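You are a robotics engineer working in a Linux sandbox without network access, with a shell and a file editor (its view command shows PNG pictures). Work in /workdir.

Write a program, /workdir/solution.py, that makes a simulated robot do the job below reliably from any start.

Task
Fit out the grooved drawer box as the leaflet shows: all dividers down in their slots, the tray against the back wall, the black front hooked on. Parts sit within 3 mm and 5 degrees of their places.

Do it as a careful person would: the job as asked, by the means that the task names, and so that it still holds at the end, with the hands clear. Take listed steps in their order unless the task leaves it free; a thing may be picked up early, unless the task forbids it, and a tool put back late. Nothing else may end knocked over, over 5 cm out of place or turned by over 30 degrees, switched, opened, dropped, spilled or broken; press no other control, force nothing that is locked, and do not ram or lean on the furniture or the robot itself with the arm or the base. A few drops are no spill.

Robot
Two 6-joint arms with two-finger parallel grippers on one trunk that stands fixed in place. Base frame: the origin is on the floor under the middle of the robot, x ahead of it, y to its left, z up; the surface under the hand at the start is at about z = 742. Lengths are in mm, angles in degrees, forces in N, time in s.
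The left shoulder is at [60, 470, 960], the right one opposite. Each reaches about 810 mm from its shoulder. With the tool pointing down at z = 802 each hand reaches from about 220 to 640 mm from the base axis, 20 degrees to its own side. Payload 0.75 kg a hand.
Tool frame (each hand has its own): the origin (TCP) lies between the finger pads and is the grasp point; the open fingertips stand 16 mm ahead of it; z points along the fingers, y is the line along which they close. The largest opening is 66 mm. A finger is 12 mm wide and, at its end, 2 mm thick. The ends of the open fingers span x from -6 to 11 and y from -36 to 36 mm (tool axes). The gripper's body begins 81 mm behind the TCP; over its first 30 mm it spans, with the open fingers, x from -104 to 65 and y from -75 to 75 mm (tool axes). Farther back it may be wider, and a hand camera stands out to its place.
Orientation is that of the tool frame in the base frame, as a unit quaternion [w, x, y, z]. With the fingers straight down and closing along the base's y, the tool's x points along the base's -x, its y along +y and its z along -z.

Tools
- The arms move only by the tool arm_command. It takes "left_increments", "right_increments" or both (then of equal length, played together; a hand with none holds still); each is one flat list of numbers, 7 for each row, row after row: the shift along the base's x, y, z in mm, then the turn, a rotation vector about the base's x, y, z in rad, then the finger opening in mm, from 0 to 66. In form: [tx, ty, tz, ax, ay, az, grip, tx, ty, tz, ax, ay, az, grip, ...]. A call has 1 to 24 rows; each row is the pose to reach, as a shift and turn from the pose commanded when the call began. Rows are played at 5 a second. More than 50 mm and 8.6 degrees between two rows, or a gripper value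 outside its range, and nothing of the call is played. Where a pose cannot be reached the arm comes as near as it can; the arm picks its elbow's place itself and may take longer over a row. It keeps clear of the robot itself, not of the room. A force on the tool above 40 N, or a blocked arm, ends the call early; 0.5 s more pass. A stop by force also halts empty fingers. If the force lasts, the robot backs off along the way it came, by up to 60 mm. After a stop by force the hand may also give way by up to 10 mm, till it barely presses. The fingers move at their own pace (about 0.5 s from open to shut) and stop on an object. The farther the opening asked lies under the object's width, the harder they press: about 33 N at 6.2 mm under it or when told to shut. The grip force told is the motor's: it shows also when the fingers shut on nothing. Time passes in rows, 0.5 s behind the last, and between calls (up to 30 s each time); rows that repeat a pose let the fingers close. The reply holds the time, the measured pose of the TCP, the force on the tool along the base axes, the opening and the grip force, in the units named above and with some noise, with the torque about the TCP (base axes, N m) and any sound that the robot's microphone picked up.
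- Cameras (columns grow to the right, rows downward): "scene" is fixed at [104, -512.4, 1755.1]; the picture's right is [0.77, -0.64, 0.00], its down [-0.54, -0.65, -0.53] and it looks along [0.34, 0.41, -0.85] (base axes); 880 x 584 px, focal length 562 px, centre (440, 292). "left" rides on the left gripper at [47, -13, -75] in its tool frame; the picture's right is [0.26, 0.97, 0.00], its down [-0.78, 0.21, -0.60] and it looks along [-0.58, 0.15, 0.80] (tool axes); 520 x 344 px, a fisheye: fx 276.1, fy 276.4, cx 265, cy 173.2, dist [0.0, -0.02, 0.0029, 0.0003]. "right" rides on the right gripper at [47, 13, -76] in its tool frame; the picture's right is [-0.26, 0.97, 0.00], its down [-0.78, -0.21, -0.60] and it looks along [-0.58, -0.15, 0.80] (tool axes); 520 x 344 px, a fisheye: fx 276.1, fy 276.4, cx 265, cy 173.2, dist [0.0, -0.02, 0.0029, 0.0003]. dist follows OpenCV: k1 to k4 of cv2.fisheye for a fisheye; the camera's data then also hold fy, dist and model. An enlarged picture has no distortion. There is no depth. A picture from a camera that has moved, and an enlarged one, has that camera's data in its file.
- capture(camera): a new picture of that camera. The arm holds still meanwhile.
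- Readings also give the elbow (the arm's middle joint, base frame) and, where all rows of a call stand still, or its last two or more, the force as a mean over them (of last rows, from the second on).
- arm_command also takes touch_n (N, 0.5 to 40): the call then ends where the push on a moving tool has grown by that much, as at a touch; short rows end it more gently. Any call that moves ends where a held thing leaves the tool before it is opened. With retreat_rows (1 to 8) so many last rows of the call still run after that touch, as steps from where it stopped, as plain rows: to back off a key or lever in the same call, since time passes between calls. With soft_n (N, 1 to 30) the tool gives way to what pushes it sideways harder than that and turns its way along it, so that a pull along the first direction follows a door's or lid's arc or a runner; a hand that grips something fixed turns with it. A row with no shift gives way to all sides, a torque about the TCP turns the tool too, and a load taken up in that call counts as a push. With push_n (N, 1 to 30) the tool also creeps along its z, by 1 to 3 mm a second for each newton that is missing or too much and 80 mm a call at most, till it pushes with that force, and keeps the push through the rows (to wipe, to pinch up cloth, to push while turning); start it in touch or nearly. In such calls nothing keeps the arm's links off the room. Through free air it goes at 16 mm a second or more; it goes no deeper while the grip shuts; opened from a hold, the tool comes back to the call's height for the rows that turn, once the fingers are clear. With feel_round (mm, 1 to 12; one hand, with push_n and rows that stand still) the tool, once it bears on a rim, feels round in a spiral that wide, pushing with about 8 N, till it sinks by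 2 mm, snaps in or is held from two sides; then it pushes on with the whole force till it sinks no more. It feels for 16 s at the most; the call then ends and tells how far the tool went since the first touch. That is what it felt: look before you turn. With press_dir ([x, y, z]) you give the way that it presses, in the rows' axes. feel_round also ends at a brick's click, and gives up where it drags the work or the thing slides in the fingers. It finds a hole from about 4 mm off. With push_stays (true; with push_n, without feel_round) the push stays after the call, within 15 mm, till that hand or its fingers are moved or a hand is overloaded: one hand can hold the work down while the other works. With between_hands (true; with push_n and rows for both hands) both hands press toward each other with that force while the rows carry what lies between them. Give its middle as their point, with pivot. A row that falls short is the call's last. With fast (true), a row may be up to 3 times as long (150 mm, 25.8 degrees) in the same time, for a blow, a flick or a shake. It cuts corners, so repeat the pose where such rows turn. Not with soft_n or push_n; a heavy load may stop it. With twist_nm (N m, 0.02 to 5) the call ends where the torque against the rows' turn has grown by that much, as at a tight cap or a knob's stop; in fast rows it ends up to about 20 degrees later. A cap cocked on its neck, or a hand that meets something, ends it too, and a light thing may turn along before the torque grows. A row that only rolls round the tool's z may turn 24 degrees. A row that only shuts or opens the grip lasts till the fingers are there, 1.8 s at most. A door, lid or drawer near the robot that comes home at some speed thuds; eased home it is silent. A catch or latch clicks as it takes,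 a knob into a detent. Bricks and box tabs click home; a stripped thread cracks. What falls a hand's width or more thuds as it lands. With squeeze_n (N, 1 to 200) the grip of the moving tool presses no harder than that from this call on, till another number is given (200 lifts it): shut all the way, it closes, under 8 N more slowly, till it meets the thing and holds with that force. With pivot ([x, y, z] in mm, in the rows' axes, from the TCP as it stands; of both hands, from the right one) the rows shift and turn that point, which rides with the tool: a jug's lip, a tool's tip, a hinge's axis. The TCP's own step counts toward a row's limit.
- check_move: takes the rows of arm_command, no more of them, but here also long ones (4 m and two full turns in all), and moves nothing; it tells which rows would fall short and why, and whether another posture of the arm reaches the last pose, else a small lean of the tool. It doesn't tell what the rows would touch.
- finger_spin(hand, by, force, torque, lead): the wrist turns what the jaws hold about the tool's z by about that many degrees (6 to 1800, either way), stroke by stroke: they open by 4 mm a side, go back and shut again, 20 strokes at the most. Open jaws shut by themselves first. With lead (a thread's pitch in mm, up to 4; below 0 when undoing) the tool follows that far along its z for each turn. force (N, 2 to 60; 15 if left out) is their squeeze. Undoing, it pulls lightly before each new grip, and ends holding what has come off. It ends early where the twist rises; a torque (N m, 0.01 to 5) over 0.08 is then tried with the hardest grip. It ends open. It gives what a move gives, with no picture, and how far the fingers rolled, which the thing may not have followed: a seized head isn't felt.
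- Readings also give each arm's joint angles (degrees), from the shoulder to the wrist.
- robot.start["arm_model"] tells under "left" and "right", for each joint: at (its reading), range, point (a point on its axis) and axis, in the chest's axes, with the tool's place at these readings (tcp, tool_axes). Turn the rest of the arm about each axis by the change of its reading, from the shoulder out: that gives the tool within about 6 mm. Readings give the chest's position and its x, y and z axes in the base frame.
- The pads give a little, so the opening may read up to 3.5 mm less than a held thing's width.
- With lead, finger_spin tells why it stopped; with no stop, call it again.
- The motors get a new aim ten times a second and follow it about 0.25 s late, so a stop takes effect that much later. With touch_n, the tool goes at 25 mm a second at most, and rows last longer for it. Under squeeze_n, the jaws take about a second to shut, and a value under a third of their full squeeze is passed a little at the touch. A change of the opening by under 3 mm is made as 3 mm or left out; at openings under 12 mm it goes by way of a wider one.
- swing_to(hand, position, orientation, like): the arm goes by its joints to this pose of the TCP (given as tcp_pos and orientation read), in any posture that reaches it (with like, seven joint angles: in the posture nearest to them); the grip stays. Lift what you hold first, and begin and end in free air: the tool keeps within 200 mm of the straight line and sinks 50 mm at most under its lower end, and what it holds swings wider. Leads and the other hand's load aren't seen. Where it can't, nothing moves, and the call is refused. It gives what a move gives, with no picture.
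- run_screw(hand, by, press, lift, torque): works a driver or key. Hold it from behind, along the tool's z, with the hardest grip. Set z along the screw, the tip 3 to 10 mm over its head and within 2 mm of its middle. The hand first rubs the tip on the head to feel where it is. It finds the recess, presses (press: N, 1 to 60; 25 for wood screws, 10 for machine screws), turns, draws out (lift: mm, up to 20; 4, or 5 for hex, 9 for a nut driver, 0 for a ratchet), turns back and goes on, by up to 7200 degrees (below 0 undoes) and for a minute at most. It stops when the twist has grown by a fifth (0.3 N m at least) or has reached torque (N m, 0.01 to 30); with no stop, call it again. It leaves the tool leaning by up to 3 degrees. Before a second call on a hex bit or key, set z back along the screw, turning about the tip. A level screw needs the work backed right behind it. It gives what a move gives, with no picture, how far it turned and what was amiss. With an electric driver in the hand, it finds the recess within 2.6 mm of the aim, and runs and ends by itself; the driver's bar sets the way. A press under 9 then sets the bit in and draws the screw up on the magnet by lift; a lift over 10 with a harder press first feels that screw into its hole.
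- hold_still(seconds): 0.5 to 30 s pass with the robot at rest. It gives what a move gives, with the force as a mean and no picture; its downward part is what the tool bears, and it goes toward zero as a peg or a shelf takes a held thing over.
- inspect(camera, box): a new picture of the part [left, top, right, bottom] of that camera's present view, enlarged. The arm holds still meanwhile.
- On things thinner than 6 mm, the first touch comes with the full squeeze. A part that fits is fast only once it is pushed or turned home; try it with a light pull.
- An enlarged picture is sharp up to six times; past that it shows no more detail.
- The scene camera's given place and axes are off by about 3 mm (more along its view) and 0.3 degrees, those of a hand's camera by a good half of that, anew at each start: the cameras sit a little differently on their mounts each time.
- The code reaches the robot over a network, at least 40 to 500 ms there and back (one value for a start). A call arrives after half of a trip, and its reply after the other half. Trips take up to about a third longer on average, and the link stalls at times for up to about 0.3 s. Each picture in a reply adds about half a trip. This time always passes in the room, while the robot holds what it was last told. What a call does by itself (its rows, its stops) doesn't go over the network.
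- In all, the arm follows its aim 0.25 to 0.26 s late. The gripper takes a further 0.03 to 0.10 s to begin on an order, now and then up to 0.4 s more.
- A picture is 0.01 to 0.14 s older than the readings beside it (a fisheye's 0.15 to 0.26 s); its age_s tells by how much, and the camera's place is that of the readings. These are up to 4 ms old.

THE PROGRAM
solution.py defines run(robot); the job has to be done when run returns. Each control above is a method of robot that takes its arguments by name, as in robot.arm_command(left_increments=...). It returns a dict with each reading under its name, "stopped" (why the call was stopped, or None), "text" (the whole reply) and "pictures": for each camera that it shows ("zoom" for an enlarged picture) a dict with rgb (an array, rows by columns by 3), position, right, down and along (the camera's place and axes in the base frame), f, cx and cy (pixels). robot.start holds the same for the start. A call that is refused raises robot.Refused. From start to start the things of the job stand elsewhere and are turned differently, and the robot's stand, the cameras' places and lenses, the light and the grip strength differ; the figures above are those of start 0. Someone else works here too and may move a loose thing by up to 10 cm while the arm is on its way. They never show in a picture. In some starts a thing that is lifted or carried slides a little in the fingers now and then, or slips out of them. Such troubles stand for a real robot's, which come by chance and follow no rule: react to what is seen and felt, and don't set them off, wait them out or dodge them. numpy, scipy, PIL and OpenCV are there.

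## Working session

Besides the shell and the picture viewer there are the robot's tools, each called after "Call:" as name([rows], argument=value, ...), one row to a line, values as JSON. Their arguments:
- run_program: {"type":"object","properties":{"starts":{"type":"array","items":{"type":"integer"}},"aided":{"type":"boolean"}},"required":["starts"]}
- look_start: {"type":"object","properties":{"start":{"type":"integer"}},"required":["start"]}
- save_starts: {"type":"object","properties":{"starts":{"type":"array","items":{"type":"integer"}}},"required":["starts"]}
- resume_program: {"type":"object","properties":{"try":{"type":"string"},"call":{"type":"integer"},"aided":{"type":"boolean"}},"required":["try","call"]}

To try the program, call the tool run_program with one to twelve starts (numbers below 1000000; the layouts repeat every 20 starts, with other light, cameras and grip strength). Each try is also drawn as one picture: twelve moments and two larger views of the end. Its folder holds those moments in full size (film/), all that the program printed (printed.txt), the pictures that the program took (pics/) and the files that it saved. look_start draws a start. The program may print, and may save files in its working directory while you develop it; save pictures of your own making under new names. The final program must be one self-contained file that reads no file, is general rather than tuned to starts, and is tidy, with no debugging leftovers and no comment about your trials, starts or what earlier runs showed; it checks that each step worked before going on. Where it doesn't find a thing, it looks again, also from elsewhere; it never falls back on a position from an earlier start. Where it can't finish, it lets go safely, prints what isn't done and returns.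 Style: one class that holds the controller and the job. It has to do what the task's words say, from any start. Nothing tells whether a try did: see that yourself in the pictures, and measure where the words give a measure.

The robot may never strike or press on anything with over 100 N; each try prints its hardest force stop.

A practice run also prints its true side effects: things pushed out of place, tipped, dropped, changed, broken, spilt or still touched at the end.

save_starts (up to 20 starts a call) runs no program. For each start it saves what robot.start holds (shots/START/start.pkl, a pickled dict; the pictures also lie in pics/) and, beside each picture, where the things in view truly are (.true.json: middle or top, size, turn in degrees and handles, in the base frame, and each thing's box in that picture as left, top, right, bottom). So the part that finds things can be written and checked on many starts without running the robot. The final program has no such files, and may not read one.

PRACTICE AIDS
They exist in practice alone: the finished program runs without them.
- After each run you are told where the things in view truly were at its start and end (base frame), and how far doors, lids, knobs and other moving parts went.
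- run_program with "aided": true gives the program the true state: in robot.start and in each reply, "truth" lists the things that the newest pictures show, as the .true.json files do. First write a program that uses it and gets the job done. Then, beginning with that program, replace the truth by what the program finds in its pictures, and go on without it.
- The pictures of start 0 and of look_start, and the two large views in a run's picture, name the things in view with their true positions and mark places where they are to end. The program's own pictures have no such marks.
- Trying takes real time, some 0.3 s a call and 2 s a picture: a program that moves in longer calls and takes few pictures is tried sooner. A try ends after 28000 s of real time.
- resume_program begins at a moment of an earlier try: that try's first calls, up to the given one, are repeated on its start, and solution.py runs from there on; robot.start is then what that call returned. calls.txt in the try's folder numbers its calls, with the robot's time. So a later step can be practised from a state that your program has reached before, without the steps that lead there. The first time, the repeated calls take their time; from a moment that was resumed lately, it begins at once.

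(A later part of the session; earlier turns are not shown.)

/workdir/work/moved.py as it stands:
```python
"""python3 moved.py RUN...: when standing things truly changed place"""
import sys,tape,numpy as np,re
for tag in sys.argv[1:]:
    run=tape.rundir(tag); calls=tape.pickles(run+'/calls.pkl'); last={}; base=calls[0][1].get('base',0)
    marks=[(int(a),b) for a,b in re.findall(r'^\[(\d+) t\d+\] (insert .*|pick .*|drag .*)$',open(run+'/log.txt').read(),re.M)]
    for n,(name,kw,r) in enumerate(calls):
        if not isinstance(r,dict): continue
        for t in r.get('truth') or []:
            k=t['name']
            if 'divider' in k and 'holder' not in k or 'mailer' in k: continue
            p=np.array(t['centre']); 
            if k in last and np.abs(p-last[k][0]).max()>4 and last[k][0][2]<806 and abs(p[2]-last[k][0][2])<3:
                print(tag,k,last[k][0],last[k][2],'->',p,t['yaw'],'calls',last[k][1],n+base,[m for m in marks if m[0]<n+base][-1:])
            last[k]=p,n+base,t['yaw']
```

Call:
run_program(starts=[164,146,147,148,149,150,151,152,153,154,155,157], aided=true)

```text
start 164: the program ran to its end; ended at 1602 s after 851 calls; force stops 4, the hardest at 41 N; side effects: none; picture: runs/027_start164/film.png
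truly, at the start (base frame, mm): grooved drawer box middle [506.0, 45.0, 784.0], turned 170.0 degrees; long divider middle [477.0, 249.0, 769.0], turned -9.0 degrees; cross divider middle [490.0, 331.0, 769.0], turned -9.0 degrees; short divider middle [504.0, 414.0, 769.0], turned -9.0 degrees; long divider middle [483.0, 290.0, 769.0], turned -9.0 degrees; cross divider middle [497.0, 373.0, 769.0], turned -9.0 degrees; short divider middle [511.0, 456.0, 769.0], turned -9.0 degrees; top tray middle [554.0, -450.0, 755.0], turned -84.0 degrees; tray divider middle [348.0, -388.0, 761.0], turned 1.0 degrees; tray divider middle [348.0, -432.0, 761.0], turned 1.0 degrees; hook-on drawer front middle [485.0, -306.0, 805.0], turned -89.0 degrees; divider holder middle [494.0, 352.0, 751.0], turned -99.0 degrees; front holder middle [485.0, -307.0, 754.0], turned -89.0 degrees; small holder middle [348.0, -410.0, 747.0], turned -89.0 degrees
truly, at the end (base frame, mm): grooved drawer box middle [416.0, -50.0, 784.0], turned 161.0 degrees; long divider middle [428.0, -15.0, 771.0], turned -19.0 degrees; cross divider middle [326.0, -18.0, 771.0], turned -109.0 degrees; short divider middle [460.0, -23.0, 771.0], turned 71.0 degrees; long divider middle [404.0, -85.0, 771.0], turned -19.0 degrees; cross divider middle [386.0, -39.0, 771.0], turned -109.0 degrees; short divider middle [493.0, -120.0, 771.0], turned -110.0 degrees; top tray middle [317.0, -16.0, 807.0], turned -19.0 degrees; tray divider middle [306.0, -49.0, 809.0], turned -20.0 degrees; tray divider middle [329.0, 16.0, 809.0], turned -20.0 degrees; hook-on drawer front middle [589.0, -111.0, 801.0], turned 161.0 degrees; small holder middle [348.0, -429.0, 747.0], turned -91.0 degrees; spare hinge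 pack middle [470.0, -635.0, 750.0], turned -10.0 degrees; white mailer left inner wall middle [450.0, -746.0, 741.0], turned to 0.0 degrees (shut 90.0, open 0.0); white mailer left front ear middle [353.0, -820.0, 741.0], turned to -0.0 degrees (shut 90.0, open 0.0); white mailer left wall top middle [450.0, -780.0, 741.0], turned to 0.0 degrees (shut 90.0, open 0.0)
truly, parts that move: white mailer left inner wall turns from 90 (shut) to 0 (open) degrees: 0 at the start, 0 to 0 on the way, 0 at the end; white mailer left wall top turns from 90 (shut) to 0 (open) degrees: 0 at the start, 0 to 0 on the way, 0 at the end; white mailer left front ear turns from 90 (shut) to 0 (open) degrees: -0 at the start, -0 to -0 on the way, -0 at the end
All parts are fitted.

start 146: the program ran to its end; ended at 1692 s after 894 calls; force stops 0; side effects: none; picture: runs/027_start146/film.png
truly, at the start (base frame, mm): grooved drawer box middle [495.0, -35.0, 784.0], turned -90.0 degrees; long divider middle [542.0, 225.0, 769.0], turned -2.0 degrees; cross divider middle [544.0, 309.0, 769.0], turned -2.0 degrees; short divider middle [546.0, 393.0, 769.0], turned -2.0 degrees; long divider middle [543.0, 267.0, 769.0], turned -2.0 degrees; cross divider middle [545.0, 351.0, 769.0], turned -2.0 degrees; short divider middle [547.0, 435.0, 769.0], turned -2.0 degrees; top tray middle [567.0, -452.0, 755.0], turned -84.0 degrees; tray divider middle [349.0, -395.0, 761.0], turned 18.0 degrees; tray divider middle [363.0, -437.0, 761.0], turned 18.0 degrees; hook-on drawer front middle [498.0, -303.0, 805.0], turned -92.0 degrees; front holder middle [498.0, -304.0, 754.0], turned -92.0 degrees; small holder middle [356.0, -416.0, 747.0], turned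 -72.0 degrees; divider holder middle [545.0, 330.0, 751.0], turned -92.0 degrees
truly, at the end (base frame, mm): grooved drawer box middle [407.0, -11.0, 784.0], turned 134.0 degrees; long divider middle [433.0, 15.0, 771.0], turned 134.0 degrees; cross divider middle [339.0, 58.0, 771.0], turned -136.0 degrees; short divider middle [458.0, -6.0, 771.0], turned 44.0 degrees; long divider middle [380.0, -37.0, 771.0], turned 134.0 degrees; cross divider middle [384.0, 11.0, 771.0], turned -136.0 degrees; short divider middle [445.0, -108.0, 771.0], turned -136.0 degrees; top tray middle [334.0, 64.0, 807.0], turned -46.0 degrees; tray divider middle [309.0, 40.0, 809.0], turned -46.0 degrees; tray divider middle [359.0, 89.0, 809.0], turned 134.0 degrees; hook-on drawer front middle [535.0, -142.0, 801.0], turned 134.0 degrees; spare hinge pack middle [470.0, -635.0, 750.0], turned -10.0 degrees; white mailer left inner wall middle [450.0, -746.0, 741.0], turned to 0.0 degrees (shut 90.0, open 0.0); white mailer left wall top middle [450.0, -780.0, 741.0], turned to 0.0 degrees (shut 90.0, open 0.0); white mailer left outer wall middle [450.0, -815.0, 741.0], turned to 0.0 degrees (shut 90.0, open 0.0); white mailer left front ear middle [353.0, -820.0, 741.0], turned to -0.0 degrees (shut 90.0, open 0.0)
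truly, parts that move: white mailer left inner wall turns from 90 (shut) to 0 (open) degrees: 0 at the start, 0 to 0 on the way, 0 at the end; white mailer left wall top turns from 90 (shut) to 0 (open) degrees: 0 at the start, 0 to 0 on the way, 0 at the end; white mailer left outer wall turns from 90 (shut) to 0 (open) degrees: 0 at the start, 0 to 0 on the way, 0 at the end; white mailer left front ear turns from 90 (shut) to 0 (open) degrees: -0 at the start, -0 to -0 on the way, -0 at the end
The front slipped out of the fingers.
All parts are fitted.

start 147: the program ran to its end; ended at 1559 s after 836 calls; force stops 0; side effects: none; picture: runs/027_start147/film.png
truly, at the start (base frame, mm): grooved drawer box middle [446.0, -140.0, 784.0], turned -177.0 degrees; long divider middle [468.0, 214.0, 769.0], turned 1.0 degrees; cross divider middle [466.0, 298.0, 769.0], turned 1.0 degrees; short divider middle [465.0, 382.0, 769.0], turned 1.0 degrees; long divider middle [467.0, 256.0, 769.0], turned 1.0 degrees; cross divider middle [465.0, 340.0, 769.0], turned 1.0 degrees; short divider middle [464.0, 424.0, 769.0], turned 1.0 degrees; top tray middle [567.0, -466.0, 755.0], turned -98.0 degrees; tray divider middle [337.0, -469.0, 761.0], turned -18.0 degrees; tray divider middle [324.0, -511.0, 761.0], turned -18.0 degrees; hook-on drawer front middle [492.0, -345.0, 805.0], turned -91.0 degrees; front holder middle [492.0, -346.0, 754.0], turned -91.0 degrees; small holder middle [330.0, -490.0, 747.0], turned -108.0 degrees; divider holder middle [466.0, 319.0, 751.0], turned -89.0 degrees
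truly, at the end (base frame, mm): grooved drawer box middle [399.0, -109.0, 784.0], turned 166.0 degrees; long divider middle [408.0, -73.0, 771.0], turned -14.0 degrees; cross divider middle [306.0, -86.0, 771.0], turned -104.0 degrees; short divider middle [440.0, -78.0, 771.0], turned 76.0 degrees; long divider middle [390.0, -145.0, 771.0], turned -14.0 degrees; cross divider middle [368.0, -102.0, 771.0], turned -104.0 degrees; short divider middle [482.0, -172.0, 771.0], turned -104.0 degrees; top tray middle [297.0, -82.0, 807.0], turned -14.0 degrees; tray divider middle [289.0, -116.0, 809.0], turned -14.0 degrees; tray divider middle [305.0, -48.0, 809.0], turned -14.0 degrees; hook-on drawer front middle [576.0, -154.0, 801.0], turned 166.0 degrees; white mailer left front ear middle [303.0, -870.0, 741.0], turned to -0.0 degrees (shut 90.0, open 0.0); divider holder middle [466.0, 319.0, 751.0], turned -89.0 degrees; small holder middle [330.0, -490.0, 747.0], turned -108.0 degrees; spare hinge pack middle [420.0, -685.0, 750.0], turned -10.0 degrees; white mailer left inner wall middle [400.0, -796.0, 741.0], turned to 0.0 degrees (shut 90.0, open 0.0)
truly, parts that move: white mailer left inner wall turns from 90 (shut) to 0 (open) degrees: 0 at the start, 0 to 0 on the way, 0 at the end; white mailer left front ear turns from 90 (shut) to 0 (open) degrees: -0 at the start, -0 to -0 on the way, -0 at the end; white mailer left wall top turns from 90 (shut) to 0 (open) degrees: 0 at the start, 0 to 0 on the way, 0 at the end; white mailer left outer wall turns from 90 (shut) to 0 (open) degrees: 0 at the start, 0 to 0 on the way, 0 at the end
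All parts are fitted.

start 148: the program ran to its end; ended at 1784 s after 968 calls; force stops 0; side effects: none; picture: runs/027_start148/film.png
truly, at the start (base frame, mm): grooved drawer box middle [496.0, -34.0, 784.0], turned 63.0 degrees; long divider middle [460.0, 256.0, 769.0], turned -11.0 degrees; cross divider middle [476.0, 339.0, 769.0], turned -11.0 degrees; short divider middle [493.0, 421.0, 769.0], turned -11.0 degrees; long divider middle [468.0, 297.0, 769.0], turned -11.0 degrees; cross divider middle [484.0, 380.0, 769.0], turned -11.0 degrees; short divider middle [501.0, 462.0, 769.0], turned -11.0 degrees; top tray middle [647.0, -432.0, 755.0], turned -98.0 degrees; tray divider middle [380.0, -354.0, 761.0], turned 24.0 degrees; tray divider middle [397.0, -394.0, 761.0], turned 24.0 degrees; hook-on drawer front middle [593.0, -294.0, 805.0], turned -90.0 degrees; small holder middle [389.0, -374.0, 747.0], turned -66.0 degrees; front holder middle [593.0, -295.0, 754.0], turned -90.0 degrees; divider holder middle [480.0, 359.0, 751.0], turned -101.0 degrees
truly, at the end (base frame, mm): grooved drawer box middle [409.0, -79.0, 784.0], turned -70.0 degrees; long divider middle [374.0, -91.0, 771.0], turned 110.0 degrees; cross divider middle [442.0, -169.0, 771.0], turned 20.0 degrees; short divider middle [360.0, -62.0, 771.0], turned -159.0 degrees; long divider middle [443.0, -66.0, 771.0], turned 110.0 degrees; cross divider middle [420.0, -109.0, 771.0], turned 20.0 degrees; short divider middle [414.0, 26.0, 771.0], turned 20.0 degrees; top tray middle [446.0, -177.0, 807.0], turned 110.0 degrees; tray divider middle [479.0, -165.0, 809.0], turned 110.0 degrees; tray divider middle [414.0, -189.0, 809.0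], turned 110.0 degrees; hook-on drawer front middle [345.0, 92.0, 801.0], turned -70.0 degrees; spare hinge pack middle [470.0, -635.0, 750.0], turned -10.0 degrees; small holder middle [389.0, -374.0, 747.0], turned -66.0 degrees; white mailer left inner wall middle [450.0, -746.0, 741.0], turned to 0.0 degrees (shut 90.0, open 0.0); white mailer left front ear middle [353.0, -820.0, 741.0], turned to -0.0 degrees (shut 90.0, open 0.0); white mailer left wall top middle [450.0, -780.0, 741.0], turned to 0.0 degrees (shut 90.0, open 0.0)
truly, parts that move: white mailer left inner wall turns from 90 (shut) to 0 (open) degrees: 0 at the start, 0 to 0 on the way, 0 at the end; white mailer left front ear turns from 90 (shut) to 0 (open) degrees: -0 at the start, -0 to -0 on the way, -0 at the end; white mailer left wall top turns from 90 (shut) to 0 (open) degrees: 0 at the start, 0 to 0 on the way, 0 at the end; white mailer left back ear turns from 90 (shut) to 0 (open) degrees: 0 at the start, 0 to 0 on the way, 0 at the end
The cross divider 1 slipped out of the fingers.
The short divider 1 slipped out of the fingers.
All parts are fitted.

start 149: the program ran to its end; ended at 1320 s after 751 calls; force stops 0; side effects: none; picture: runs/027_start149/film.png
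truly, at the start (base frame, mm): grooved drawer box middle [445.0, -35.0, 784.0], turned -90.0 degrees; long divider middle [508.0, 235.0, 769.0], turned -6.0 degrees; cross divider middle [518.0, 319.0, 769.0], turned -6.0 degrees; short divider middle [527.0, 402.0, 769.0], turned -6.0 degrees; long divider middle [513.0, 277.0, 769.0], turned -6.0 degrees; cross divider middle [523.0, 361.0, 769.0], turned -6.0 degrees; short divider middle [532.0, 444.0, 769.0], turned -6.0 degrees; top tray middle [538.0, -448.0, 755.0], turned -113.0 degrees; tray divider middle [323.0, -362.0, 761.0], turned 3.0 degrees; tray divider middle [325.0, -406.0, 761.0], turned 3.0 degrees; hook-on drawer front middle [432.0, -273.0, 805.0], turned -92.0 degrees; front holder middle [432.0, -274.0, 754.0], turned -92.0 degrees; divider holder middle [520.0, 340.0, 751.0], turned -96.0 degrees; small holder middle [324.0, -384.0, 747.0], turned -87.0 degrees; drawer leaflet middle [709.0, -90.0, 873.0], turned -90.0 degrees
truly, at the end (base frame, mm): grooved drawer box middle [400.0, -53.0, 784.0], turned 172.0 degrees; long divider middle [405.0, -16.0, 771.0], turned 172.0 degrees; cross divider middle [305.0, -39.0, 771.0], turned -98.0 degrees; short divider middle [437.0, -17.0, 771.0], turned 81.0 degrees; long divider middle [395.0, -89.0, 771.0], turned 172.0 degrees; cross divider middle [368.0, -49.0, 771.0], turned -98.0 degrees; short divider middle [490.0, -106.0, 771.0], turned -98.0 degrees; top tray middle [296.0, -37.0, 807.0], turned -8.0 degrees; hook-on drawer front middle [581.0, -80.0, 801.0], turned 172.0 degrees; small holder middle [324.0, -383.0, 747.0], turned -87.0 degrees; front holder middle [431.0, -275.0, 754.0], turned -92.0 degrees; divider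 holder middle [520.0, 340.0, 751.0], turned -97.0 degrees
truly, parts that move: white mailer left inner wall turns from 90 (shut) to 0 (open) degrees: 0 at the start, 0 to 0 on the way, 0 at the end; white mailer left wall top turns from 90 (shut) to 0 (open) degrees: 0 at the start, 0 to 0 on the way, 0 at the end; white mailer left outer wall turns from 90 (shut) to 0 (open) degrees: 0 at the start, 0 to 0 on the way, 0 at the end; white mailer left back ear turns from 90 (shut) to 0 (open) degrees: 0 at the start, 0 to 0 on the way, 0 at the end
All parts are fitted.

start 150: the program ran to its end; ended at 1776 s after 921 calls; force stops 0; side effects: none; picture: runs/027_start150/film.png
truly, at the start (base frame, mm): grooved drawer box middle [446.0, 59.0, 784.0], turned 5.0 degrees; long divider middle [420.0, 253.0, 769.0], turned 5.0 degrees; cross divider middle [414.0, 337.0, 769.0], turned 5.0 degrees; short divider middle [407.0, 421.0, 769.0], turned 5.0 degrees; long divider middle [417.0, 295.0, 769.0], turned 5.0 degrees; cross divider middle [410.0, 379.0, 769.0], turned 5.0 degrees; short divider middle [404.0, 463.0, 769.0], turned 5.0 degrees; top tray middle [557.0, -409.0, 755.0], turned -87.0 degrees; tray divider middle [378.0, -387.0, 761.0], turned -20.0 degrees; tray divider middle [363.0, -429.0, 761.0], turned -20.0 degrees; hook-on drawer front middle [408.0, -283.0, 805.0], turned -93.0 degrees; front holder middle [408.0, -284.0, 754.0], turned -93.0 degrees; divider holder middle [412.0, 358.0, 751.0], turned -85.0 degrees
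truly, at the end (base frame, mm): grooved drawer box middle [469.0, 51.0, 784.0], turned 72.0 degrees; long divider middle [504.0, 40.0, 771.0], turned 72.0 degrees; cross divider middle [498.0, 143.0, 771.0], turned -18.0 degrees; short divider middle [498.0, 8.0, 771.0], turned -18.0 degrees; long divider middle [434.0, 63.0, 771.0], turned 72.0 degrees; cross divider middle [479.0, 82.0, 771.0], turned -18.0 degrees; short divider middle [401.0, -28.0, 771.0], turned 162.0 degrees; top tray middle [499.0, 151.0, 807.0], turned -108.0 degrees; tray divider middle [466.0, 162.0, 809.0], turned 72.0 degrees; tray divider middle [532.0, 141.0, 809.0], turned 72.0 degrees; hook-on drawer front middle [413.0, -124.0, 801.0], turned 72.0 degrees; divider holder middle [396.0, 384.0, 751.0], turned -90.0 degrees; white mailer left front ear middle [303.0, -820.0, 741.0], turned to -0.0 degrees (shut 90.0, open 0.0); white mailer front wall middle [302.0, -955.0, 741.0], turned to 0.0 degrees (shut 90.0, open 0.0); white mailer left outer wall middle [400.0, -815.0, 741.0], turned to 0.0 degrees (shut 90.0, open 0.0); white mailer middle [400.0, -955.0, 741.0], turned -90.0 degrees
truly, parts that move: white mailer left inner wall turns from 90 (shut) to 0 (open) degrees: 0 at the start, 0 to 0 on the way, 0 at the end; white mailer left front ear turns from 90 (shut) to 0 (open) degrees: -0 at the start, -0 to -0 on the way, -0 at the end; white mailer front wall turns from 90 (shut) to 0 (open) degrees: 0 at the start, 0 to 0 on the way, 0 at the end; white mailer left outer wall turns from 90 (shut) to 0 (open) degrees: 0 at the start, 0 to 0 on the way, 0 at the end; white mailer left wall top turns from 90 (shut) to 0 (open) degrees: 0 at the start, 0 to 0 on the way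, 0 at the end; white mailer right front ear turns from 90 (shut) to 0 (open) degrees: -0 at the start, -0 to -0 on the way, -0 at the end; white mailer left back ear turns from 90 (shut) to 0 (open) degrees: 0 at the start, 0 to 0 on the way, 0 at the end
The long divider 2 slipped out of the fingers.
The tray slipped out of the fingers.
All parts are fitted.

start 151: the program ran to its end; ended at 1516 s after 831 calls; force stops 0; side effects: none; picture: runs/027_start151/film.png
truly, at the start (base frame, mm): grooved drawer box middle [476.0, -121.0, 784.0], turned -86.0 degrees; long divider middle [447.0, 155.0, 769.0], turned 14.0 degrees; cross divider middle [427.0, 236.0, 769.0], turned 14.0 degrees; short divider middle [407.0, 318.0, 769.0], turned 14.0 degrees; long divider middle [437.0, 195.0, 769.0], turned 14.0 degrees; cross divider middle [417.0, 277.0, 769.0], turned 14.0 degrees; short divider middle [397.0, 358.0, 769.0], turned 14.0 degrees; top tray middle [540.0, -530.0, 755.0], turned -108.0 degrees; tray divider middle [299.0, -539.0, 761.0], turned 36.0 degrees; tray divider middle [325.0, -574.0, 761.0], turned 36.0 degrees; hook-on drawer front middle [442.0, -386.0, 805.0], turned -88.0 degrees; divider holder middle [422.0, 257.0, 751.0], turned -76.0 degrees; front holder middle [442.0, -387.0, 754.0], turned -88.0 degrees; drawer leaflet middle [747.0, -107.0, 873.0], turned -89.0 degrees
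truly, at the end (base frame, mm): grooved drawer box middle [393.0, -126.0, 784.0], turned 168.0 degrees; long divider middle [402.0, -90.0, 771.0], turned -12.0 degrees; cross divider middle [299.0, -106.0, 771.0], turned -102.0 degrees; short divider middle [434.0, -93.0, 771.0], turned 78.0 degrees; long divider middle [386.0, -162.0, 771.0], turned -12.0 degrees; cross divider middle [362.0, -119.0, 771.0], turned -102.0 degrees; short divider middle [479.0, -186.0, 771.0], turned -103.0 degrees; top tray middle [291.0, -102.0, 807.0], turned -12.0 degrees; tray divider middle [283.0, -136.0, 809.0], turned 168.0 degrees; tray divider middle [298.0, -68.0, 809.0], turned 168.0 degrees; hook-on drawer front middle [572.0, -164.0, 801.0], turned 168.0 degrees; small holder middle [313.0, -557.0, 747.0], turned -54.0 degrees; spare hinge pack middle [420.0, -735.0, 750.0], turned -10.0 degrees; divider holder middle [422.0, 256.0, 751.0], turned -76.0 degrees
truly, parts that move: white mailer left front ear turns from 90 (shut) to 0 (open) degrees: -0 at the start, -0 to -0 on the way, -0 at the end; white mailer left inner wall turns from 90 (shut) to 0 (open) degrees: 0 at the start, 0 to 0 on the way, 0 at the end; white mailer left wall top turns from 90 (shut) to 0 (open) degrees: 0 at the start, 0 to 0 on the way, 0 at the end; white mailer left outer wall turns from 90 (shut) to 0 (open) degrees: 0 at the start, 0 to 0 on the way, 0 at the end
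All parts are fitted.

start 152: the program ran to its end; ended at 1607 s after 898 calls; force stops 0; side effects: none; picture: runs/027_start152/film.png
truly, at the start (base frame, mm): grooved drawer box middle [550.0, 35.0, 784.0], turned 60.0 degrees; long divider middle [572.0, 319.0, 769.0], turned 5.0 degrees; cross divider middle [565.0, 403.0, 769.0], turned 5.0 degrees; short divider middle [558.0, 486.0, 769.0], turned 5.0 degrees; long divider middle [568.0, 361.0, 769.0], turned 5.0 degrees; cross divider middle [562.0, 445.0, 769.0], turned 5.0 degrees; short divider middle [555.0, 528.0, 769.0], turned 5.0 degrees; top tray middle [593.0, -394.0, 755.0], turned -91.0 degrees; tray divider middle [405.0, -358.0, 761.0], turned 3.0 degrees; tray divider middle [408.0, -402.0, 761.0], turned 3.0 degrees; hook-on drawer front middle [489.0, -236.0, 805.0], turned -88.0 degrees; divider holder middle [563.0, 424.0, 751.0], turned -85.0 degrees; front holder middle [489.0, -237.0, 754.0], turned -88.0 degrees
truly, at the end (base frame, mm): grooved drawer box middle [437.0, -60.0, 784.0], turned 1.0 degrees; long divider middle [437.0, -97.0, 771.0], turned -179.0 degrees; cross divider middle [532.0, -58.0, 771.0], turned -89.0 degrees; short divider middle [405.0, -101.0, 771.0], turned -89.0 degrees; long divider middle [436.0, -23.0, 771.0], turned -179.0 degrees; cross divider middle [468.0, -59.0, 771.0], turned -89.0 degrees; short divider middle [340.0, -21.0, 771.0], turned 91.0 degrees; top tray middle [541.0, -57.0, 807.0], turned 1.0 degrees; tray divider middle [541.0, -21.0, 809.0], turned -179.0 degrees; tray divider middle [541.0, -92.0, 809.0], turned -179.0 degrees; hook-on drawer front middle [253.0, -63.0, 801.0], turned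 1.0 degrees; divider holder middle [563.0, 424.0, 751.0], turned -85.0 degrees; white mailer left inner wall middle [500.0, -696.0, 741.0], turned to 0.0 degrees (shut 90.0, open 0.0); white mailer front wall middle [402.0, -905.0, 741.0], turned to 0.0 degrees (shut 90.0, open 0.0); spare hinge pack middle [520.0, -585.0, 750.0], turned -10.0 degrees; small holder middle [406.0, -380.0, 747.0], turned -87.0 degrees
truly, parts that move: white mailer left inner wall turns from 90 (shut) to 0 (open) degrees: 0 at the start, 0 to 0 on the way, 0 at the end; white mailer left front ear turns from 90 (shut) to 0 (open) degrees: -0 at the start, -0 to -0 on the way, -0 at the end; white mailer left wall top turns from 90 (shut) to 0 (open) degrees: 0 at the start, 0 to 0 on the way, 0 at the end; white mailer front wall turns from 90 (shut) to 0 (open) degrees: 0 at the start, 0 to 0 on the way, 0 at the end; white mailer left outer wall turns from 90 (shut) to 0 (open) degrees: 0 at the start, 0 to 0 on the way, 0 at the end
The short divider 2 slipped out of the fingers.
All parts are fitted.

start 153: the program ran to its end; ended at 1616 s after 858 calls; force stops 0; side effects: none; picture: runs/027_start153/film.png
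truly, at the start (base frame, mm): grooved drawer box middle [507.0, 81.0, 784.0], turned -168.0 degrees; long divider middle [570.0, 315.0, 769.0], turned -7.0 degrees; cross divider middle [580.0, 398.0, 769.0], turned -7.0 degrees; short divider middle [591.0, 482.0, 769.0], turned -7.0 degrees; long divider middle [575.0, 357.0, 769.0], turned -7.0 degrees; cross divider middle [586.0, 440.0, 769.0], turned -7.0 degrees; short divider middle [596.0, 523.0, 769.0], turned -7.0 degrees; top tray middle [573.0, -392.0, 755.0], turned 103.0 degrees; tray divider middle [363.0, -326.0, 761.0], turned 14.0 degrees; tray divider middle [373.0, -369.0, 761.0], turned 14.0 degrees; hook-on drawer front middle [507.0, -233.0, 805.0], turned -95.0 degrees; front holder middle [507.0, -234.0, 754.0], turned -95.0 degrees; small holder middle [368.0, -347.0, 747.0], turned -76.0 degrees; divider holder middle [583.0, 419.0, 751.0], turned -97.0 degrees
truly, at the end (base frame, mm): grooved drawer box middle [421.0, -33.0, 784.0], turned -9.0 degrees; long divider middle [415.0, -70.0, 771.0], turned 171.0 degrees; cross divider middle [516.0, -50.0, 771.0], turned 81.0 degrees; short divider middle [383.0, -68.0, 771.0], turned -99.0 degrees; long divider middle [427.0, 3.0, 771.0], turned 171.0 degrees; cross divider middle [453.0, -39.0, 771.0], turned 81.0 degrees; short divider middle [332.0, 23.0, 771.0], turned 80.0 degrees; top tray middle [524.0, -51.0, 807.0], turned -9.0 degrees; tray divider middle [530.0, -17.0, 809.0], turned 171.0 degrees; tray divider middle [519.0, -86.0, 809.0], turned 171.0 degrees; hook-on drawer front middle [240.0, -3.0, 801.0], turned -9.0 degrees; spare hinge pack middle [470.0, -585.0, 750.0], turned -10.0 degrees; white mailer left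 front ear middle [353.0, -770.0, 741.0], turned to -0.0 degrees (shut 90.0, open 0.0); white mailer left inner wall middle [450.0, -696.0, 741.0], turned to 0.0 degrees (shut 90.0, open 0.0); small holder middle [368.0, -347.0, 747.0], turned -76.0 degrees; white mailer left wall top middle [450.0, -730.0, 741.0], turned to 0.0 degrees (shut 90.0, open 0.0)
truly, parts that move: white mailer left inner wall turns from 90 (shut) to 0 (open) degrees: 0 at the start, 0 to 0 on the way, 0 at the end; white mailer left wall top turns from 90 (shut) to 0 (open) degrees: 0 at the start, 0 to 0 on the way, 0 at the end; white mailer left front ear turns from 90 (shut) to 0 (open) degrees: -0 at the start, -0 to -0 on the way, -0 at the end
All parts are fitted.

start 154: the program ran to its end; ended at 1584 s after 824 calls; force stops 0; side effects: none; picture: runs/027_start154/film.png
truly, at the start (base frame, mm): grooved drawer box middle [447.0, -89.0, 784.0], turned 3.0 degrees; long divider middle [421.0, 213.0, 769.0], turned -7.0 degrees; cross divider middle [431.0, 297.0, 769.0], turned -7.0 degrees; short divider middle [441.0, 380.0, 769.0], turned -7.0 degrees; long divider middle [426.0, 255.0, 769.0], turned -7.0 degrees; cross divider middle [436.0, 339.0, 769.0], turned -7.0 degrees; short divider middle [446.0, 422.0, 769.0], turned -7.0 degrees; top tray middle [561.0, -475.0, 755.0], turned -91.0 degrees; tray divider middle [329.0, -460.0, 761.0], turned -23.0 degrees; tray divider middle [312.0, -500.0, 761.0], turned -23.0 degrees; hook-on drawer front middle [405.0, -334.0, 805.0], turned -84.0 degrees; front holder middle [405.0, -335.0, 754.0], turned -84.0 degrees; divider holder middle [433.0, 318.0, 751.0], turned -97.0 degrees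; small holder middle [321.0, -480.0, 747.0], turned -113.0 degrees; drawer leaflet middle [754.0, -174.0, 873.0], turned -89.0 degrees
truly, at the end (base frame, mm): grooved drawer box middle [413.0, -154.0, 784.0], turned 5.0 degrees; long divider middle [417.0, -190.0, 771.0], turned 5.0 degrees; cross divider middle [509.0, -144.0, 771.0], turned -85.0 degrees; short divider middle [386.0, -197.0, 771.0], turned -85.0 degrees; long divider middle [410.0, -117.0, 771.0], turned 6.0 degrees; cross divider middle [445.0, -150.0, 771.0], turned -85.0 degrees; short divider middle [314.0, -123.0, 771.0], turned 96.0 degrees; top tray middle [517.0, -144.0, 807.0], turned 6.0 degrees; tray divider middle [514.0, -108.0, 809.0], turned 6.0 degrees; tray divider middle [520.0, -178.0, 809.0], turned 6.0 degrees; hook-on drawer front middle [231.0, -171.0, 801.0], turned 5.0 degrees; white mailer left front ear middle [303.0, -870.0, 741.0], turned to -0.0 degrees (shut 90.0, open 0.0); divider holder middle [433.0, 318.0, 751.0], turned -97.0 degrees; small holder middle [322.0, -478.0, 747.0], turned -113.0 degrees; spare hinge pack middle [420.0, -685.0, 750.0], turned -10.0 degrees; white mailer left inner wall middle [400.0, -796.0, 741.0], turned to 0.0 degrees (shut 90.0, open 0.0)
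truly, parts that move: white mailer left inner wall turns from 90 (shut) to 0 (open) degrees: 0 at the start, 0 to 0 on the way, 0 at the end; white mailer left front ear turns from 90 (shut) to 0 (open) degrees: -0 at the start, -0 to -0 on the way, -0 at the end; white mailer left wall top turns from 90 (shut) to 0 (open) degrees: 0 at the start, 0 to 0 on the way, 0 at the end; white mailer left outer wall turns from 90 (shut) to 0 (open) degrees: 0 at the start, 0 to 0 on the way, 0 at the end
All parts are fitted.

start 155: the program ran to its end; ended at 1637 s after 947 calls; force stops 0; side effects: none; picture: runs/027_start155/film.png
truly, at the start (base frame, mm): grooved drawer box middle [517.0, -114.0, 784.0], turned -175.0 degrees; long divider middle [577.0, 162.0, 769.0], turned -4.0 degrees; cross divider middle [583.0, 246.0, 769.0], turned -4.0 degrees; short divider middle [589.0, 330.0, 769.0], turned -4.0 degrees; long divider middle [580.0, 204.0, 769.0], turned -4.0 degrees; cross divider middle [586.0, 288.0, 769.0], turned -4.0 degrees; short divider middle [591.0, 372.0, 769.0], turned -4.0 degrees; top tray middle [635.0, -517.0, 755.0], turned -94.0 degrees; tray divider middle [432.0, -526.0, 761.0], turned -29.0 degrees; tray divider middle [410.0, -564.0, 761.0], turned -29.0 degrees; hook-on drawer front middle [484.0, -386.0, 805.0], turned -93.0 degrees; front holder middle [484.0, -387.0, 754.0], turned -93.0 degrees
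truly, at the end (base frame, mm): grooved drawer box middle [417.0, -153.0, 784.0], turned -1.0 degrees; long divider middle [417.0, -190.0, 771.0], turned -1.0 degrees; cross divider middle [514.0, -154.0, 771.0], turned -91.0 degrees; short divider middle [385.0, -193.0, 771.0], turned -91.0 degrees; long divider middle [418.0, -116.0, 771.0], turned -1.0 degrees; cross divider middle [450.0, -153.0, 771.0], turned -91.0 degrees; short divider middle [322.0, -111.0, 771.0], turned 89.0 degrees; top tray middle [522.0, -153.0, 807.0], turned 179.0 degrees; tray divider middle [522.0, -118.0, 809.0], turned 0.0 degrees; tray divider middle [522.0, -187.0, 809.0], turned 0.0 degrees; hook-on drawer front middle [235.0, -150.0, 801.0], turned -1.0 degrees; small holder middle [421.0, -545.0, 747.0], turned -119.0 degrees; spare hinge pack middle [470.0, -735.0, 750.0], turned -10.0 degrees; front holder middle [484.0, -387.0, 754.0], turned -93.0 degrees; white mailer left inner wall middle [450.0, -846.0, 741.0], turned to 0.0 degrees (shut 90.0, open 0.0)
truly, parts that move: white mailer left inner wall turns from 90 (shut) to 0 (open) degrees: 0 at the start, 0 to 0 on the way, 0 at the end; white mailer left wall top turns from 90 (shut) to 0 (open) degrees: 0 at the start, 0 to 0 on the way, 0 at the end
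All parts are fitted.

start 157: the program ran to its end; ended at 1669 s after 768 calls; force stops 0; side effects: none; picture: runs/027_start157/film.png
truly, at the start (base frame, mm): grooved drawer box middle [459.0, -69.0, 784.0], turned -55.0 degrees; long divider middle [491.0, 196.0, 769.0], turned -7.0 degrees; cross divider middle [501.0, 279.0, 769.0], turned -7.0 degrees; short divider middle [510.0, 363.0, 769.0], turned -7.0 degrees; long divider middle [496.0, 238.0, 769.0], turned -7.0 degrees; cross divider middle [505.0, 321.0, 769.0], turned -7.0 degrees; short divider middle [515.0, 404.0, 769.0], turned -7.0 degrees; top tray middle [529.0, -480.0, 755.0], turned -87.0 degrees; tray divider middle [324.0, -442.0, 761.0], turned -16.0 degrees; tray divider middle [312.0, -484.0, 761.0], turned -16.0 degrees; hook-on drawer front middle [437.0, -357.0, 805.0], turned -90.0 degrees; front holder middle [437.0, -358.0, 754.0], turned -90.0 degrees; divider holder middle [503.0, 300.0, 751.0], turned -97.0 degrees; small holder middle [318.0, -463.0, 747.0], turned -106.0 degrees
truly, at the end (base frame, mm): grooved drawer box middle [430.0, -166.0, 784.0], turned -5.0 degrees; long divider middle [428.0, -203.0, 771.0], turned -5.0 degrees; cross divider middle [526.0, -174.0, 771.0], turned -95.0 degrees; short divider middle [396.0, -204.0, 771.0], turned -95.0 degrees; long divider middle [434.0, -129.0, 771.0], turned -5.0 degrees; cross divider middle [462.0, -169.0, 771.0], turned -95.0 degrees; short divider middle [338.0, -118.0, 771.0], turned 85.0 degrees; top tray middle [534.0, -173.0, 807.0], turned 175.0 degrees; tray divider middle [531.0, -208.0, 809.0], turned -4.0 degrees; tray divider middle [538.0, -138.0, 809.0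], turned -5.0 degrees; hook-on drawer front middle [248.0, -151.0, 801.0], turned -5.0 degrees; white mailer left front ear middle [303.0, -870.0, 741.0], turned to -0.0 degrees (shut 90.0, open 0.0); small holder middle [319.0, -460.0, 747.0], turned -106.0 degrees; spare hinge pack middle [420.0, -685.0, 750.0], turned -10.0 degrees; white mailer left inner wall middle [400.0, -796.0, 741.0], turned to 0.0 degrees (shut 90.0, open 0.0); white mailer left wall top middle [400.0, -830.0, 741.0], turned to 0.0 degrees (shut 90.0, open 0.0)
truly, parts that move: white mailer left inner wall turns from 90 (shut) to 0 (open) degrees: 0 at the start, 0 to 0 on the way, 0 at the end; white mailer left front ear turns from 90 (shut) to 0 (open) degrees: -0 at the start, -0 to -0 on the way, -0 at the end; white mailer left wall top turns from 90 (shut) to 0 (open) degrees: 0 at the start, 0 to 0 on the way, 0 at the end; white mailer left outer wall turns from 90 (shut) to 0 (open) degrees: 0 at the start, 0 to 0 on the way, 0 at the end
All parts are fitted.
```

```bash
cd /workdir/work; python3 chk.py $(cd ../runs; ls -d 027*); python3 chk2.py $(cd ../runs; ls -d 027*) | tail -12; grep -h STOPPED ../runs/027*/log.txt | cut -c1-150; wc -l o1; grep -c FAIL o1; grep FAIL o1 | cut -c1-230
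```

```text
027_start146 err 0.6 0.8 1.3 1.3 0.3 0.4 0.5 0.2 0.3 1.2 | calls [106  80  76  66  68  54 106  44  52 180] drags 3 finds 2 pickfail 1 stops 1 recover 0 lack ['12', '10', '32', '7', '7', '17']
027_start147 err 0.4 0.4 0.3 0.7 0.5 0.7 1.6 1.6 1.7 1.2 | calls [150  66  81  76  56  62 104  58  59  79] drags 2 finds 2 pickfail 0 stops 0 recover 0 lack ['35', '43', '20']
027_start148 err 0.8 0.6 0.3 0.1 0.8 1.0 1.3 1.4 2.1 1.9 | calls [116  59 110  64 108  85 100  66 100  70  49] drags 2 finds 2 pickfail 1 stops 2 recover 0 lack ['36', '24', '7', '39', '21']
027_start149 err 0.7 0.3 0.6 0.6 0.5 0.7 1.4 2.1 2.1 1.7 | calls [92 89 76 59 55 57 95 41 50 84] drags 2 finds 2 pickfail 0 stops 0 recover 0 lack ['7', '7', '15', '8', '21']
027_start150 err 0.4 0.7 1.0 0.6 0.5 0.2 2.5 2.2 2.9 1.0 | calls [ 62  96  77  77  60  61 129  70  48  68 133] drags 4 finds 2 pickfail 1 stops 2 recover 0 lack ['24', '17', '19', '5', '35', '5', '12']
027_start151 err 1.4 0.6 0.1 0.5 1.3 0.7 2.3 2.4 2.0 0.6 | calls [100 134  78  68  55  60  97  47  52  93] drags 3 finds 2 pickfail 1 stops 0 recover 0 lack ['11', '9', '43', '5', '6', '6', '18']
027_start152 err 0.7 0.5 1.0 1.1 0.7 0.4 1.5 2.2 2.0 0.9 | calls [107  69  62  69  53  84 109  50 176  78] drags 2 finds 2 pickfail 0 stops 1 recover 0 lack ['21', '6', '41', '10']
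027_start153 err 0.8 0.3 2.0 1.1 0.1 1.2 1.7 2.2 2.0 1.4 | calls [163  71  76  75  54  52  68  42 131  82] drags 3 finds 2 pickfail 0 stops 0 recover 0 lack ['15']
027_start154 err 1.0 0.5 1.7 1.2 1.4 0.9 1.0 2.1 1.8 1.3 | calls [103  73  71  68  57  67 137  81  49  76] drags 3 finds 2 pickfail 1 stops 0 recover 0 lack ['9', '6', '20', '6', '20']
027_start155 err 0.7 0.5 1.2 1.1 0.7 0.3 1.8 1.9 2.9 1.4 | calls [191 180  69  76  72  74  96  45  39  67] drags 4 finds 2 pickfail 0 stops 0 recover 0 lack ['8', '20']
027_start157 err 1.3 0.9 0.5 0.2 1.5 0.6 2.2 2.3 2.1 1.3 | calls [112  67  77  65  70  73  87  53  49  70] drags 2 finds 2 pickfail 0 stops 0 recover 0 lack ['6', '19']
027_start164 err 0.3 0.3 1.1 0.6 1.0 0.8 0.3 0.7 1.6 1.4 | calls [ 97  94  99  68  62  53 121  82  51  83] drags 2 finds 2 pickfail 3 stops 4 recover 0 lack ['42', '13', '20']
027_start146 [0.9 1.  0. ] [-0.3  0.4  0. ] [-0.2  0.1  0. ] [0.3 0.1 0. ] [ 0.2 -1.1 -0.5]
027_start147 [-0.2  0.2  0. ] [ 0.5 -1.5  0. ] [ 0.  -1.6  0. ] [ 1.  -1.4  0. ] [ 0.7  0.8 -0.5]
027_start148 [-0.1  0.2  0. ] [-0.3  1.3  0. ] [-0.2  1.4  0. ] [0.1 2.1 0. ] [ 0.8 -1.7 -0.5]
027_start149 [ 0.  -0.6  0. ] [ 0.2 -1.4  0. ] [ 0.4 -2.   0. ] [-0.9 -1.9  0. ] [ 0.4  1.5 -0.5]
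027_start150 [0.5 0.8 0. ] [-0.6  2.4  0. ] [-0.4  2.2  0. ] [0.1 2.9 0. ] [-0.4 -0.8 -0.5]
027_start151 [ 0.1 -0.   0. ] [-0.2 -2.3  0. ] [ 0.5 -2.3  0. ] [-0. -2.  0.] [ 0.4 -0.  -0.5]
027_start152 [-1.   0.3  0. ] [-1.   1.2  0. ] [-0.3  2.2  0. ] [-1.6  1.2  0. ] [-0.7  0.2 -0.5]
027_start153 [ 0.5 -1.9  0. ] [-0.5 -1.7  0. ] [ 0.2 -2.1  0. ] [ 0.1 -2.   0. ] [-0.1  1.3 -0.5]
027_start154 [0.5 1.6 0. ] [-0.5  0.9  0. ] [-0.4  2.   0. ] [-0.5  1.8  0. ] [ 0.6 -1.1 -0.5]
027_start155 [1.  0.7 0. ] [-0.   1.8  0. ] [-0.6  1.8  0. ] [0.6 2.8 0. ] [ 1.3 -0.2 -0.5]
027_start157 [0.3 0.4 0. ] [-0.8  2.1  0. ] [0.1 2.3 0. ] [-0.7  2.   0. ] [ 0.7 -0.9 -0.5]
027_start164 [-0.5 -1.   0. ] [-0.3  0.1  0. ] [-0.7 -0.1  0. ] [-1.3  0.9  0. ] [-0.1  1.4 -0.5]
STOPPED 769 arm_command stopped in row 8 (right hand): the held thing left the tool; the commanded pose is now the measured one
STOPPED 233 arm_command stopped in row 11 (left hand): the held thing left the tool; the commanded pose is now the measured one
STOPPED 404 arm_command stopped in row 5 (left hand): the held thing left the tool; the commanded pose is now the measured one
STOPPED 117 arm_command stopped in row 10 (left hand): the held thing left the tool; the commanded pose is now the measured one
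STOPPED 524 arm_command stopped in row 7 (right hand): the held thing left the tool; the commanded pose is now the measured one
STOPPED 415 arm_command stopped in row 11 (left hand): the held thing left the tool; the commanded pose is now the measured one
STOPPED 645 arm_command stopped in row 7 (right hand): the force on the tool passed its limit at 40 N (the readings are from after the stop); the comm
STOPPED 652 arm_command stopped in row 4 (right hand): the force on the tool passed its limit at 40 N (the readings are from after the stop); the comm
STOPPED 655 arm_command stopped in row 5 (right hand): the force on the tool passed its limit at 40 N (the readings are from after the stop); the comm
STOPPED 659 arm_command stopped in row 3 (right hand): the force on the tool passed its limit at 41 N (the readings are from after the stop); the comm
81 o1
0
```

```bash
cd /workdir/work; python3 moved.py $(cd ../runs; ls -d 027*) | grep -v "drawer box" | cut -c1-170; grep -n -B14 -A4 STOPPED ../runs/027_start164/log.txt | grep -v "   #" | cut -c1-170 | head -70
```

```text
027_start150 hook-on drawer front [241. -91. 801.] -4.0 -> [289. -13. 801.] 3.0 calls 824 825 [(789, 'drag 31 to [470.  19.] 76')]
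027_start150 hook-on drawer front [289. -13. 801.] 3.0 -> [326. -87. 801.] 44.0 calls 825 826 [(789, 'drag 31 to [470.  19.] 76')]
027_start150 hook-on drawer front [326. -87. 801.] 44.0 -> [ 419. -158.  801.] 72.0 calls 826 827 [(789, 'drag 31 to [470.  19.] 76')]
027_start150 divider holder [410. 359. 751.] -86.0 -> [400. 362. 751.] -89.0 calls 826 827 [(789, 'drag 31 to [470.  19.] 76')]
027_start150 hook-on drawer front [ 419. -158.  801.] 72.0 -> [ 410. -117.  801.] 71.0 calls 857 858 [(835, 'drag 8 to [465. 104.] 72')]
027_start150 divider holder [400. 362. 751.] -89.0 -> [396. 384. 751.] -90.0 calls 857 858 [(835, 'drag 8 to [465. 104.] 72')]
027_start150 hook-on drawer front [ 410. -117.  801.] 71.0 -> [ 413. -124.  801.] 72.0 calls 876 877 [(866, 'drag 5 to [444.  13.] 62')]
027_start164 top tray [ 554. -450.  755.] -84.0 -> [ 533. -502.  755.] -92.0 calls 555 556 [(548, 'pick tray')]
027_start164 small holder [ 348. -410.  747.] -89.0 -> [ 348. -417.  747.] -90.0 calls 676 677 [(662, 'pick tray divider 1')]
027_start164 small holder [ 348. -418.  747.] -90.0 -> [ 348. -429.  747.] -91.0 calls 730 731 [(718, 'pick tray divider 2')]
709-    [630] ends tray [0.1 0.1 0. ] [ 0.1 -0.1  0. ] roll 0.0 grip [ -8.4 -50.6   9.7] p-0.2 r0.2 y-0.3 F[3.7, 2.0, -2.8]
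710-      [632] read [0.1 0.1 0. ] [ 0.1 -0.1  0. ]
714-    [636] ends tray [-0.  -0.  -0.1] [-0.  -0.1 -0. ] roll 0.0 grip [ -7.6 -48.7  78.4] p-0.3 r-0.0 y-0.4 F[8.1, 10.6, -0.2]
715-   insert -> None 11.6s
716-[636 t1176] place tray divider 1
717-[636 t1176] pick tray divider 1
718-[637 t1179] travel right [ 339. -387.  871.] True
722:STOPPED 645 arm_command stopped in row 7 (right hand): the force on the tool passed its limit at 40 N (the readings are from after the stop); the commanded pose is no
725-[648 t1199] anchor right
726:STOPPED 652 arm_command stopped in row 4 (right hand): the force on the tool passed its limit at 40 N (the readings are from after the stop); the commanded pose is no
727-[653 t1206] anchor right
728:STOPPED 655 arm_command stopped in row 5 (right hand): the force on the tool passed its limit at 40 N (the readings are from after the stop); the commanded pose is no
729-[656 t1209] anchor right
730-    [658] settle False [7.1 6.2 8.6] [ 1.07 -2.18 -0.09] F[-4.9, 1.4, 30.9]
731:STOPPED 659 arm_command stopped in row 3 (right hand): the force on the tool passed its limit at 41 N (the readings are from after the stop); the commanded pose is no
732-[660 t1214] anchor right
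733-   pick -> None 1.2s
734-[662 t1217] pick tray divider 1
735-[663 t1220] travel right [ 336. -387.  870.] True
```

```bash
cd /workdir/work; awk '/place front/{p=1} p' ../runs/027_start150/log.txt | grep -v "^    #" | grep -v "read \[\|run-up\|settle" | cut -c1-150 | head -70
```

```text
[721 t1392] place front
[721 t1392] pick front
[722 t1394] travel right [ 410. -281.  952.] True
      side front 13.8
   pick -> None 0.5s
[727 t1403] pick front
[727 t1403] travel right [ 410. -281.  952.] True
      side front 30.5
    [737] jaws right 18.6 22.6N
   pick -> right 0.5s
[738 t1419] insert front right
[738 t1419] travel right [232. -89. 903.]
      route lack 12 rows 37 gaps 53 13@36 13
[740 t1428] watch left front False
[740 t1428] travel left [ 361.  117. 1016.]
    [747] ends front [ -0.5 -11.5  43.6] [ -0.5 -11.9  44.3] roll -0.4 grip [ 0.3  0.2 97.8] p0.2 r0.5 y0.1 F[-0.6, -1.9, -6.4]
[747 t1438] hover front right (0, 0.0)
    [752] ends front [ 0.5  0.1 27.7] [ 0.5 -0.1 28.5] roll 0.1 grip [ 0.3  0.3 97.9] p0.2 r0.4 y0.0 F[1.7, 3.1, -5.2]
[752 t1442] hover front right (0.0, 0.0)
[752 t1442] pass_level front right 19 (0.0, 0.0)
    [761] ends front [ 0.5 -0.  11. ] [ 0.5 -0.3 11.1] roll -0.1 grip [ 0.1  0.3 97.9] p0.3 r0.6 y0.0 F[1.6, 2.2, -3.6]
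    [766] ends front [-0.5  0.8  1.5] [-0.6  2.9  1.3] roll -0.1 grip [ 0.5  0.7 96.9] p0.3 r0.7 y-0.5 F[0.6, 0.1, -2.6]
    [772] ends front [-0.8  0.5  1.3] [-0.8  2.6  1.6] roll 0.0 grip [  0.3   1.2 171.1] p-0.4 r0.6 y-0.4 F[2.3, 3.4, 0.1]
   insert -> None 5.0s
[772 t1465] review 
[772 t1465] watch left tray False
[772 t1465] travel left [401. 124. 995.]
    [781] ends tray [-1.3 -0.5  0. ] [-1.3 -0.4 -0. ] roll 0.0 grip [   0.4 -282.8  124.9] p-0.3 r0.8 y0.1 F[1.3, 0.9, -0.5]
[781 t1484] watch left front False
[781 t1484] travel left [366. 143. 948.]
    [789] ends front [-0.7  0.1  0.4] [-0.7  2.1  2.4] roll 0.3 grip [  1.1   2.8 171.6] p-1.2 r0.7 y-0.6 F[0.5, 0.6, -0.2]
[789 t1496] place front
[789 t1496] drag 31 to [470.  19.] 76
[789 t1496] travel left [384.  17. 918.] True
[789 t1496] travel right [  95. -875. 1020.]
[799 t1531] travel right [ 404. -216.  914.] False
    [816] jaws left 11.9 22.5N
    [824] jaws right 11.9 23.2N
   drag -> None 3.6s
[835 t1604] drag 8 to [465. 104.] 72
[835 t1604] travel left [367.  56. 918.] True
[840 t1612] travel right [ 557. -107.  917.] False
    [851] jaws left 11.9 22.8N
    [857] jaws right 11.9 22.8N
   drag -> None 2.3s
[866 t1657] drag 5 to [444.  13.] 62
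[866 t1657] travel left [358.  98. 918.] True
    [876] jaws left 11.9 23.2N
   drag -> None 0.9s
[883 t1681] pick front
[884 t1683] travel right [ 412. -119.  949.] True
[884 t1683] travel left [ 262.  564. 1020.]
    [900] jaws right 18.6 23.2N
   pick -> right 1.8s
[900 t1725] insert front right
[900 t1725] watch left front False
[900 t1725] travel left [304. 109. 958.]
    [909] ends front [0.4 0.1 0.2] [ 0.4 -0.1  0.4] roll 0.6 grip [-1.3 -0.3 94.1] p2.5 r0.6 y-0.2 F[-2.1, -1.5, 0.8]
    [915] ends front [0.3 0.1 0.3] [ 0.3 -0.1  0.4] roll 0.5 grip [ -0.4   2.3 165.6] p2.8 r1.0 y-0.1 F[2.6, 2.2, -0.2]
   insert -> None 2.8s
[915 t1748] travel left [ 262.  564. 1020.]
[918 t1761] travel right [  95. -875. 1020.]
  box: [469.   53.2 742.1] yaw 72.5 tilt 0.1 in None side 33
  tray: [499.2 153.3 792.3] yaw -17.5 tilt 0.1 in box side 0
  divider rack: [411.2 360.6 739.7] yaw 4.9 tilt 0.1 in None side 0
  front holder: [ 409.9 -281.6  739.8] yaw -3.1 tilt 0.1 in None side 0
  small holder: [ 373.4 -405.   739.8] yaw -19.3 tilt 0.0 in None side 0
  long divider 1: [504.3  42.  749.7] yaw 72.5 tilt 0.1 in box side 0
  long divider 2: [434.5  64.9 749.9] yaw 72.4 tilt 0.5 in box side 0
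  cross divider 1: [498.7 144.6 750.5] yaw 162.6 tilt 0.5 in box side -0
```

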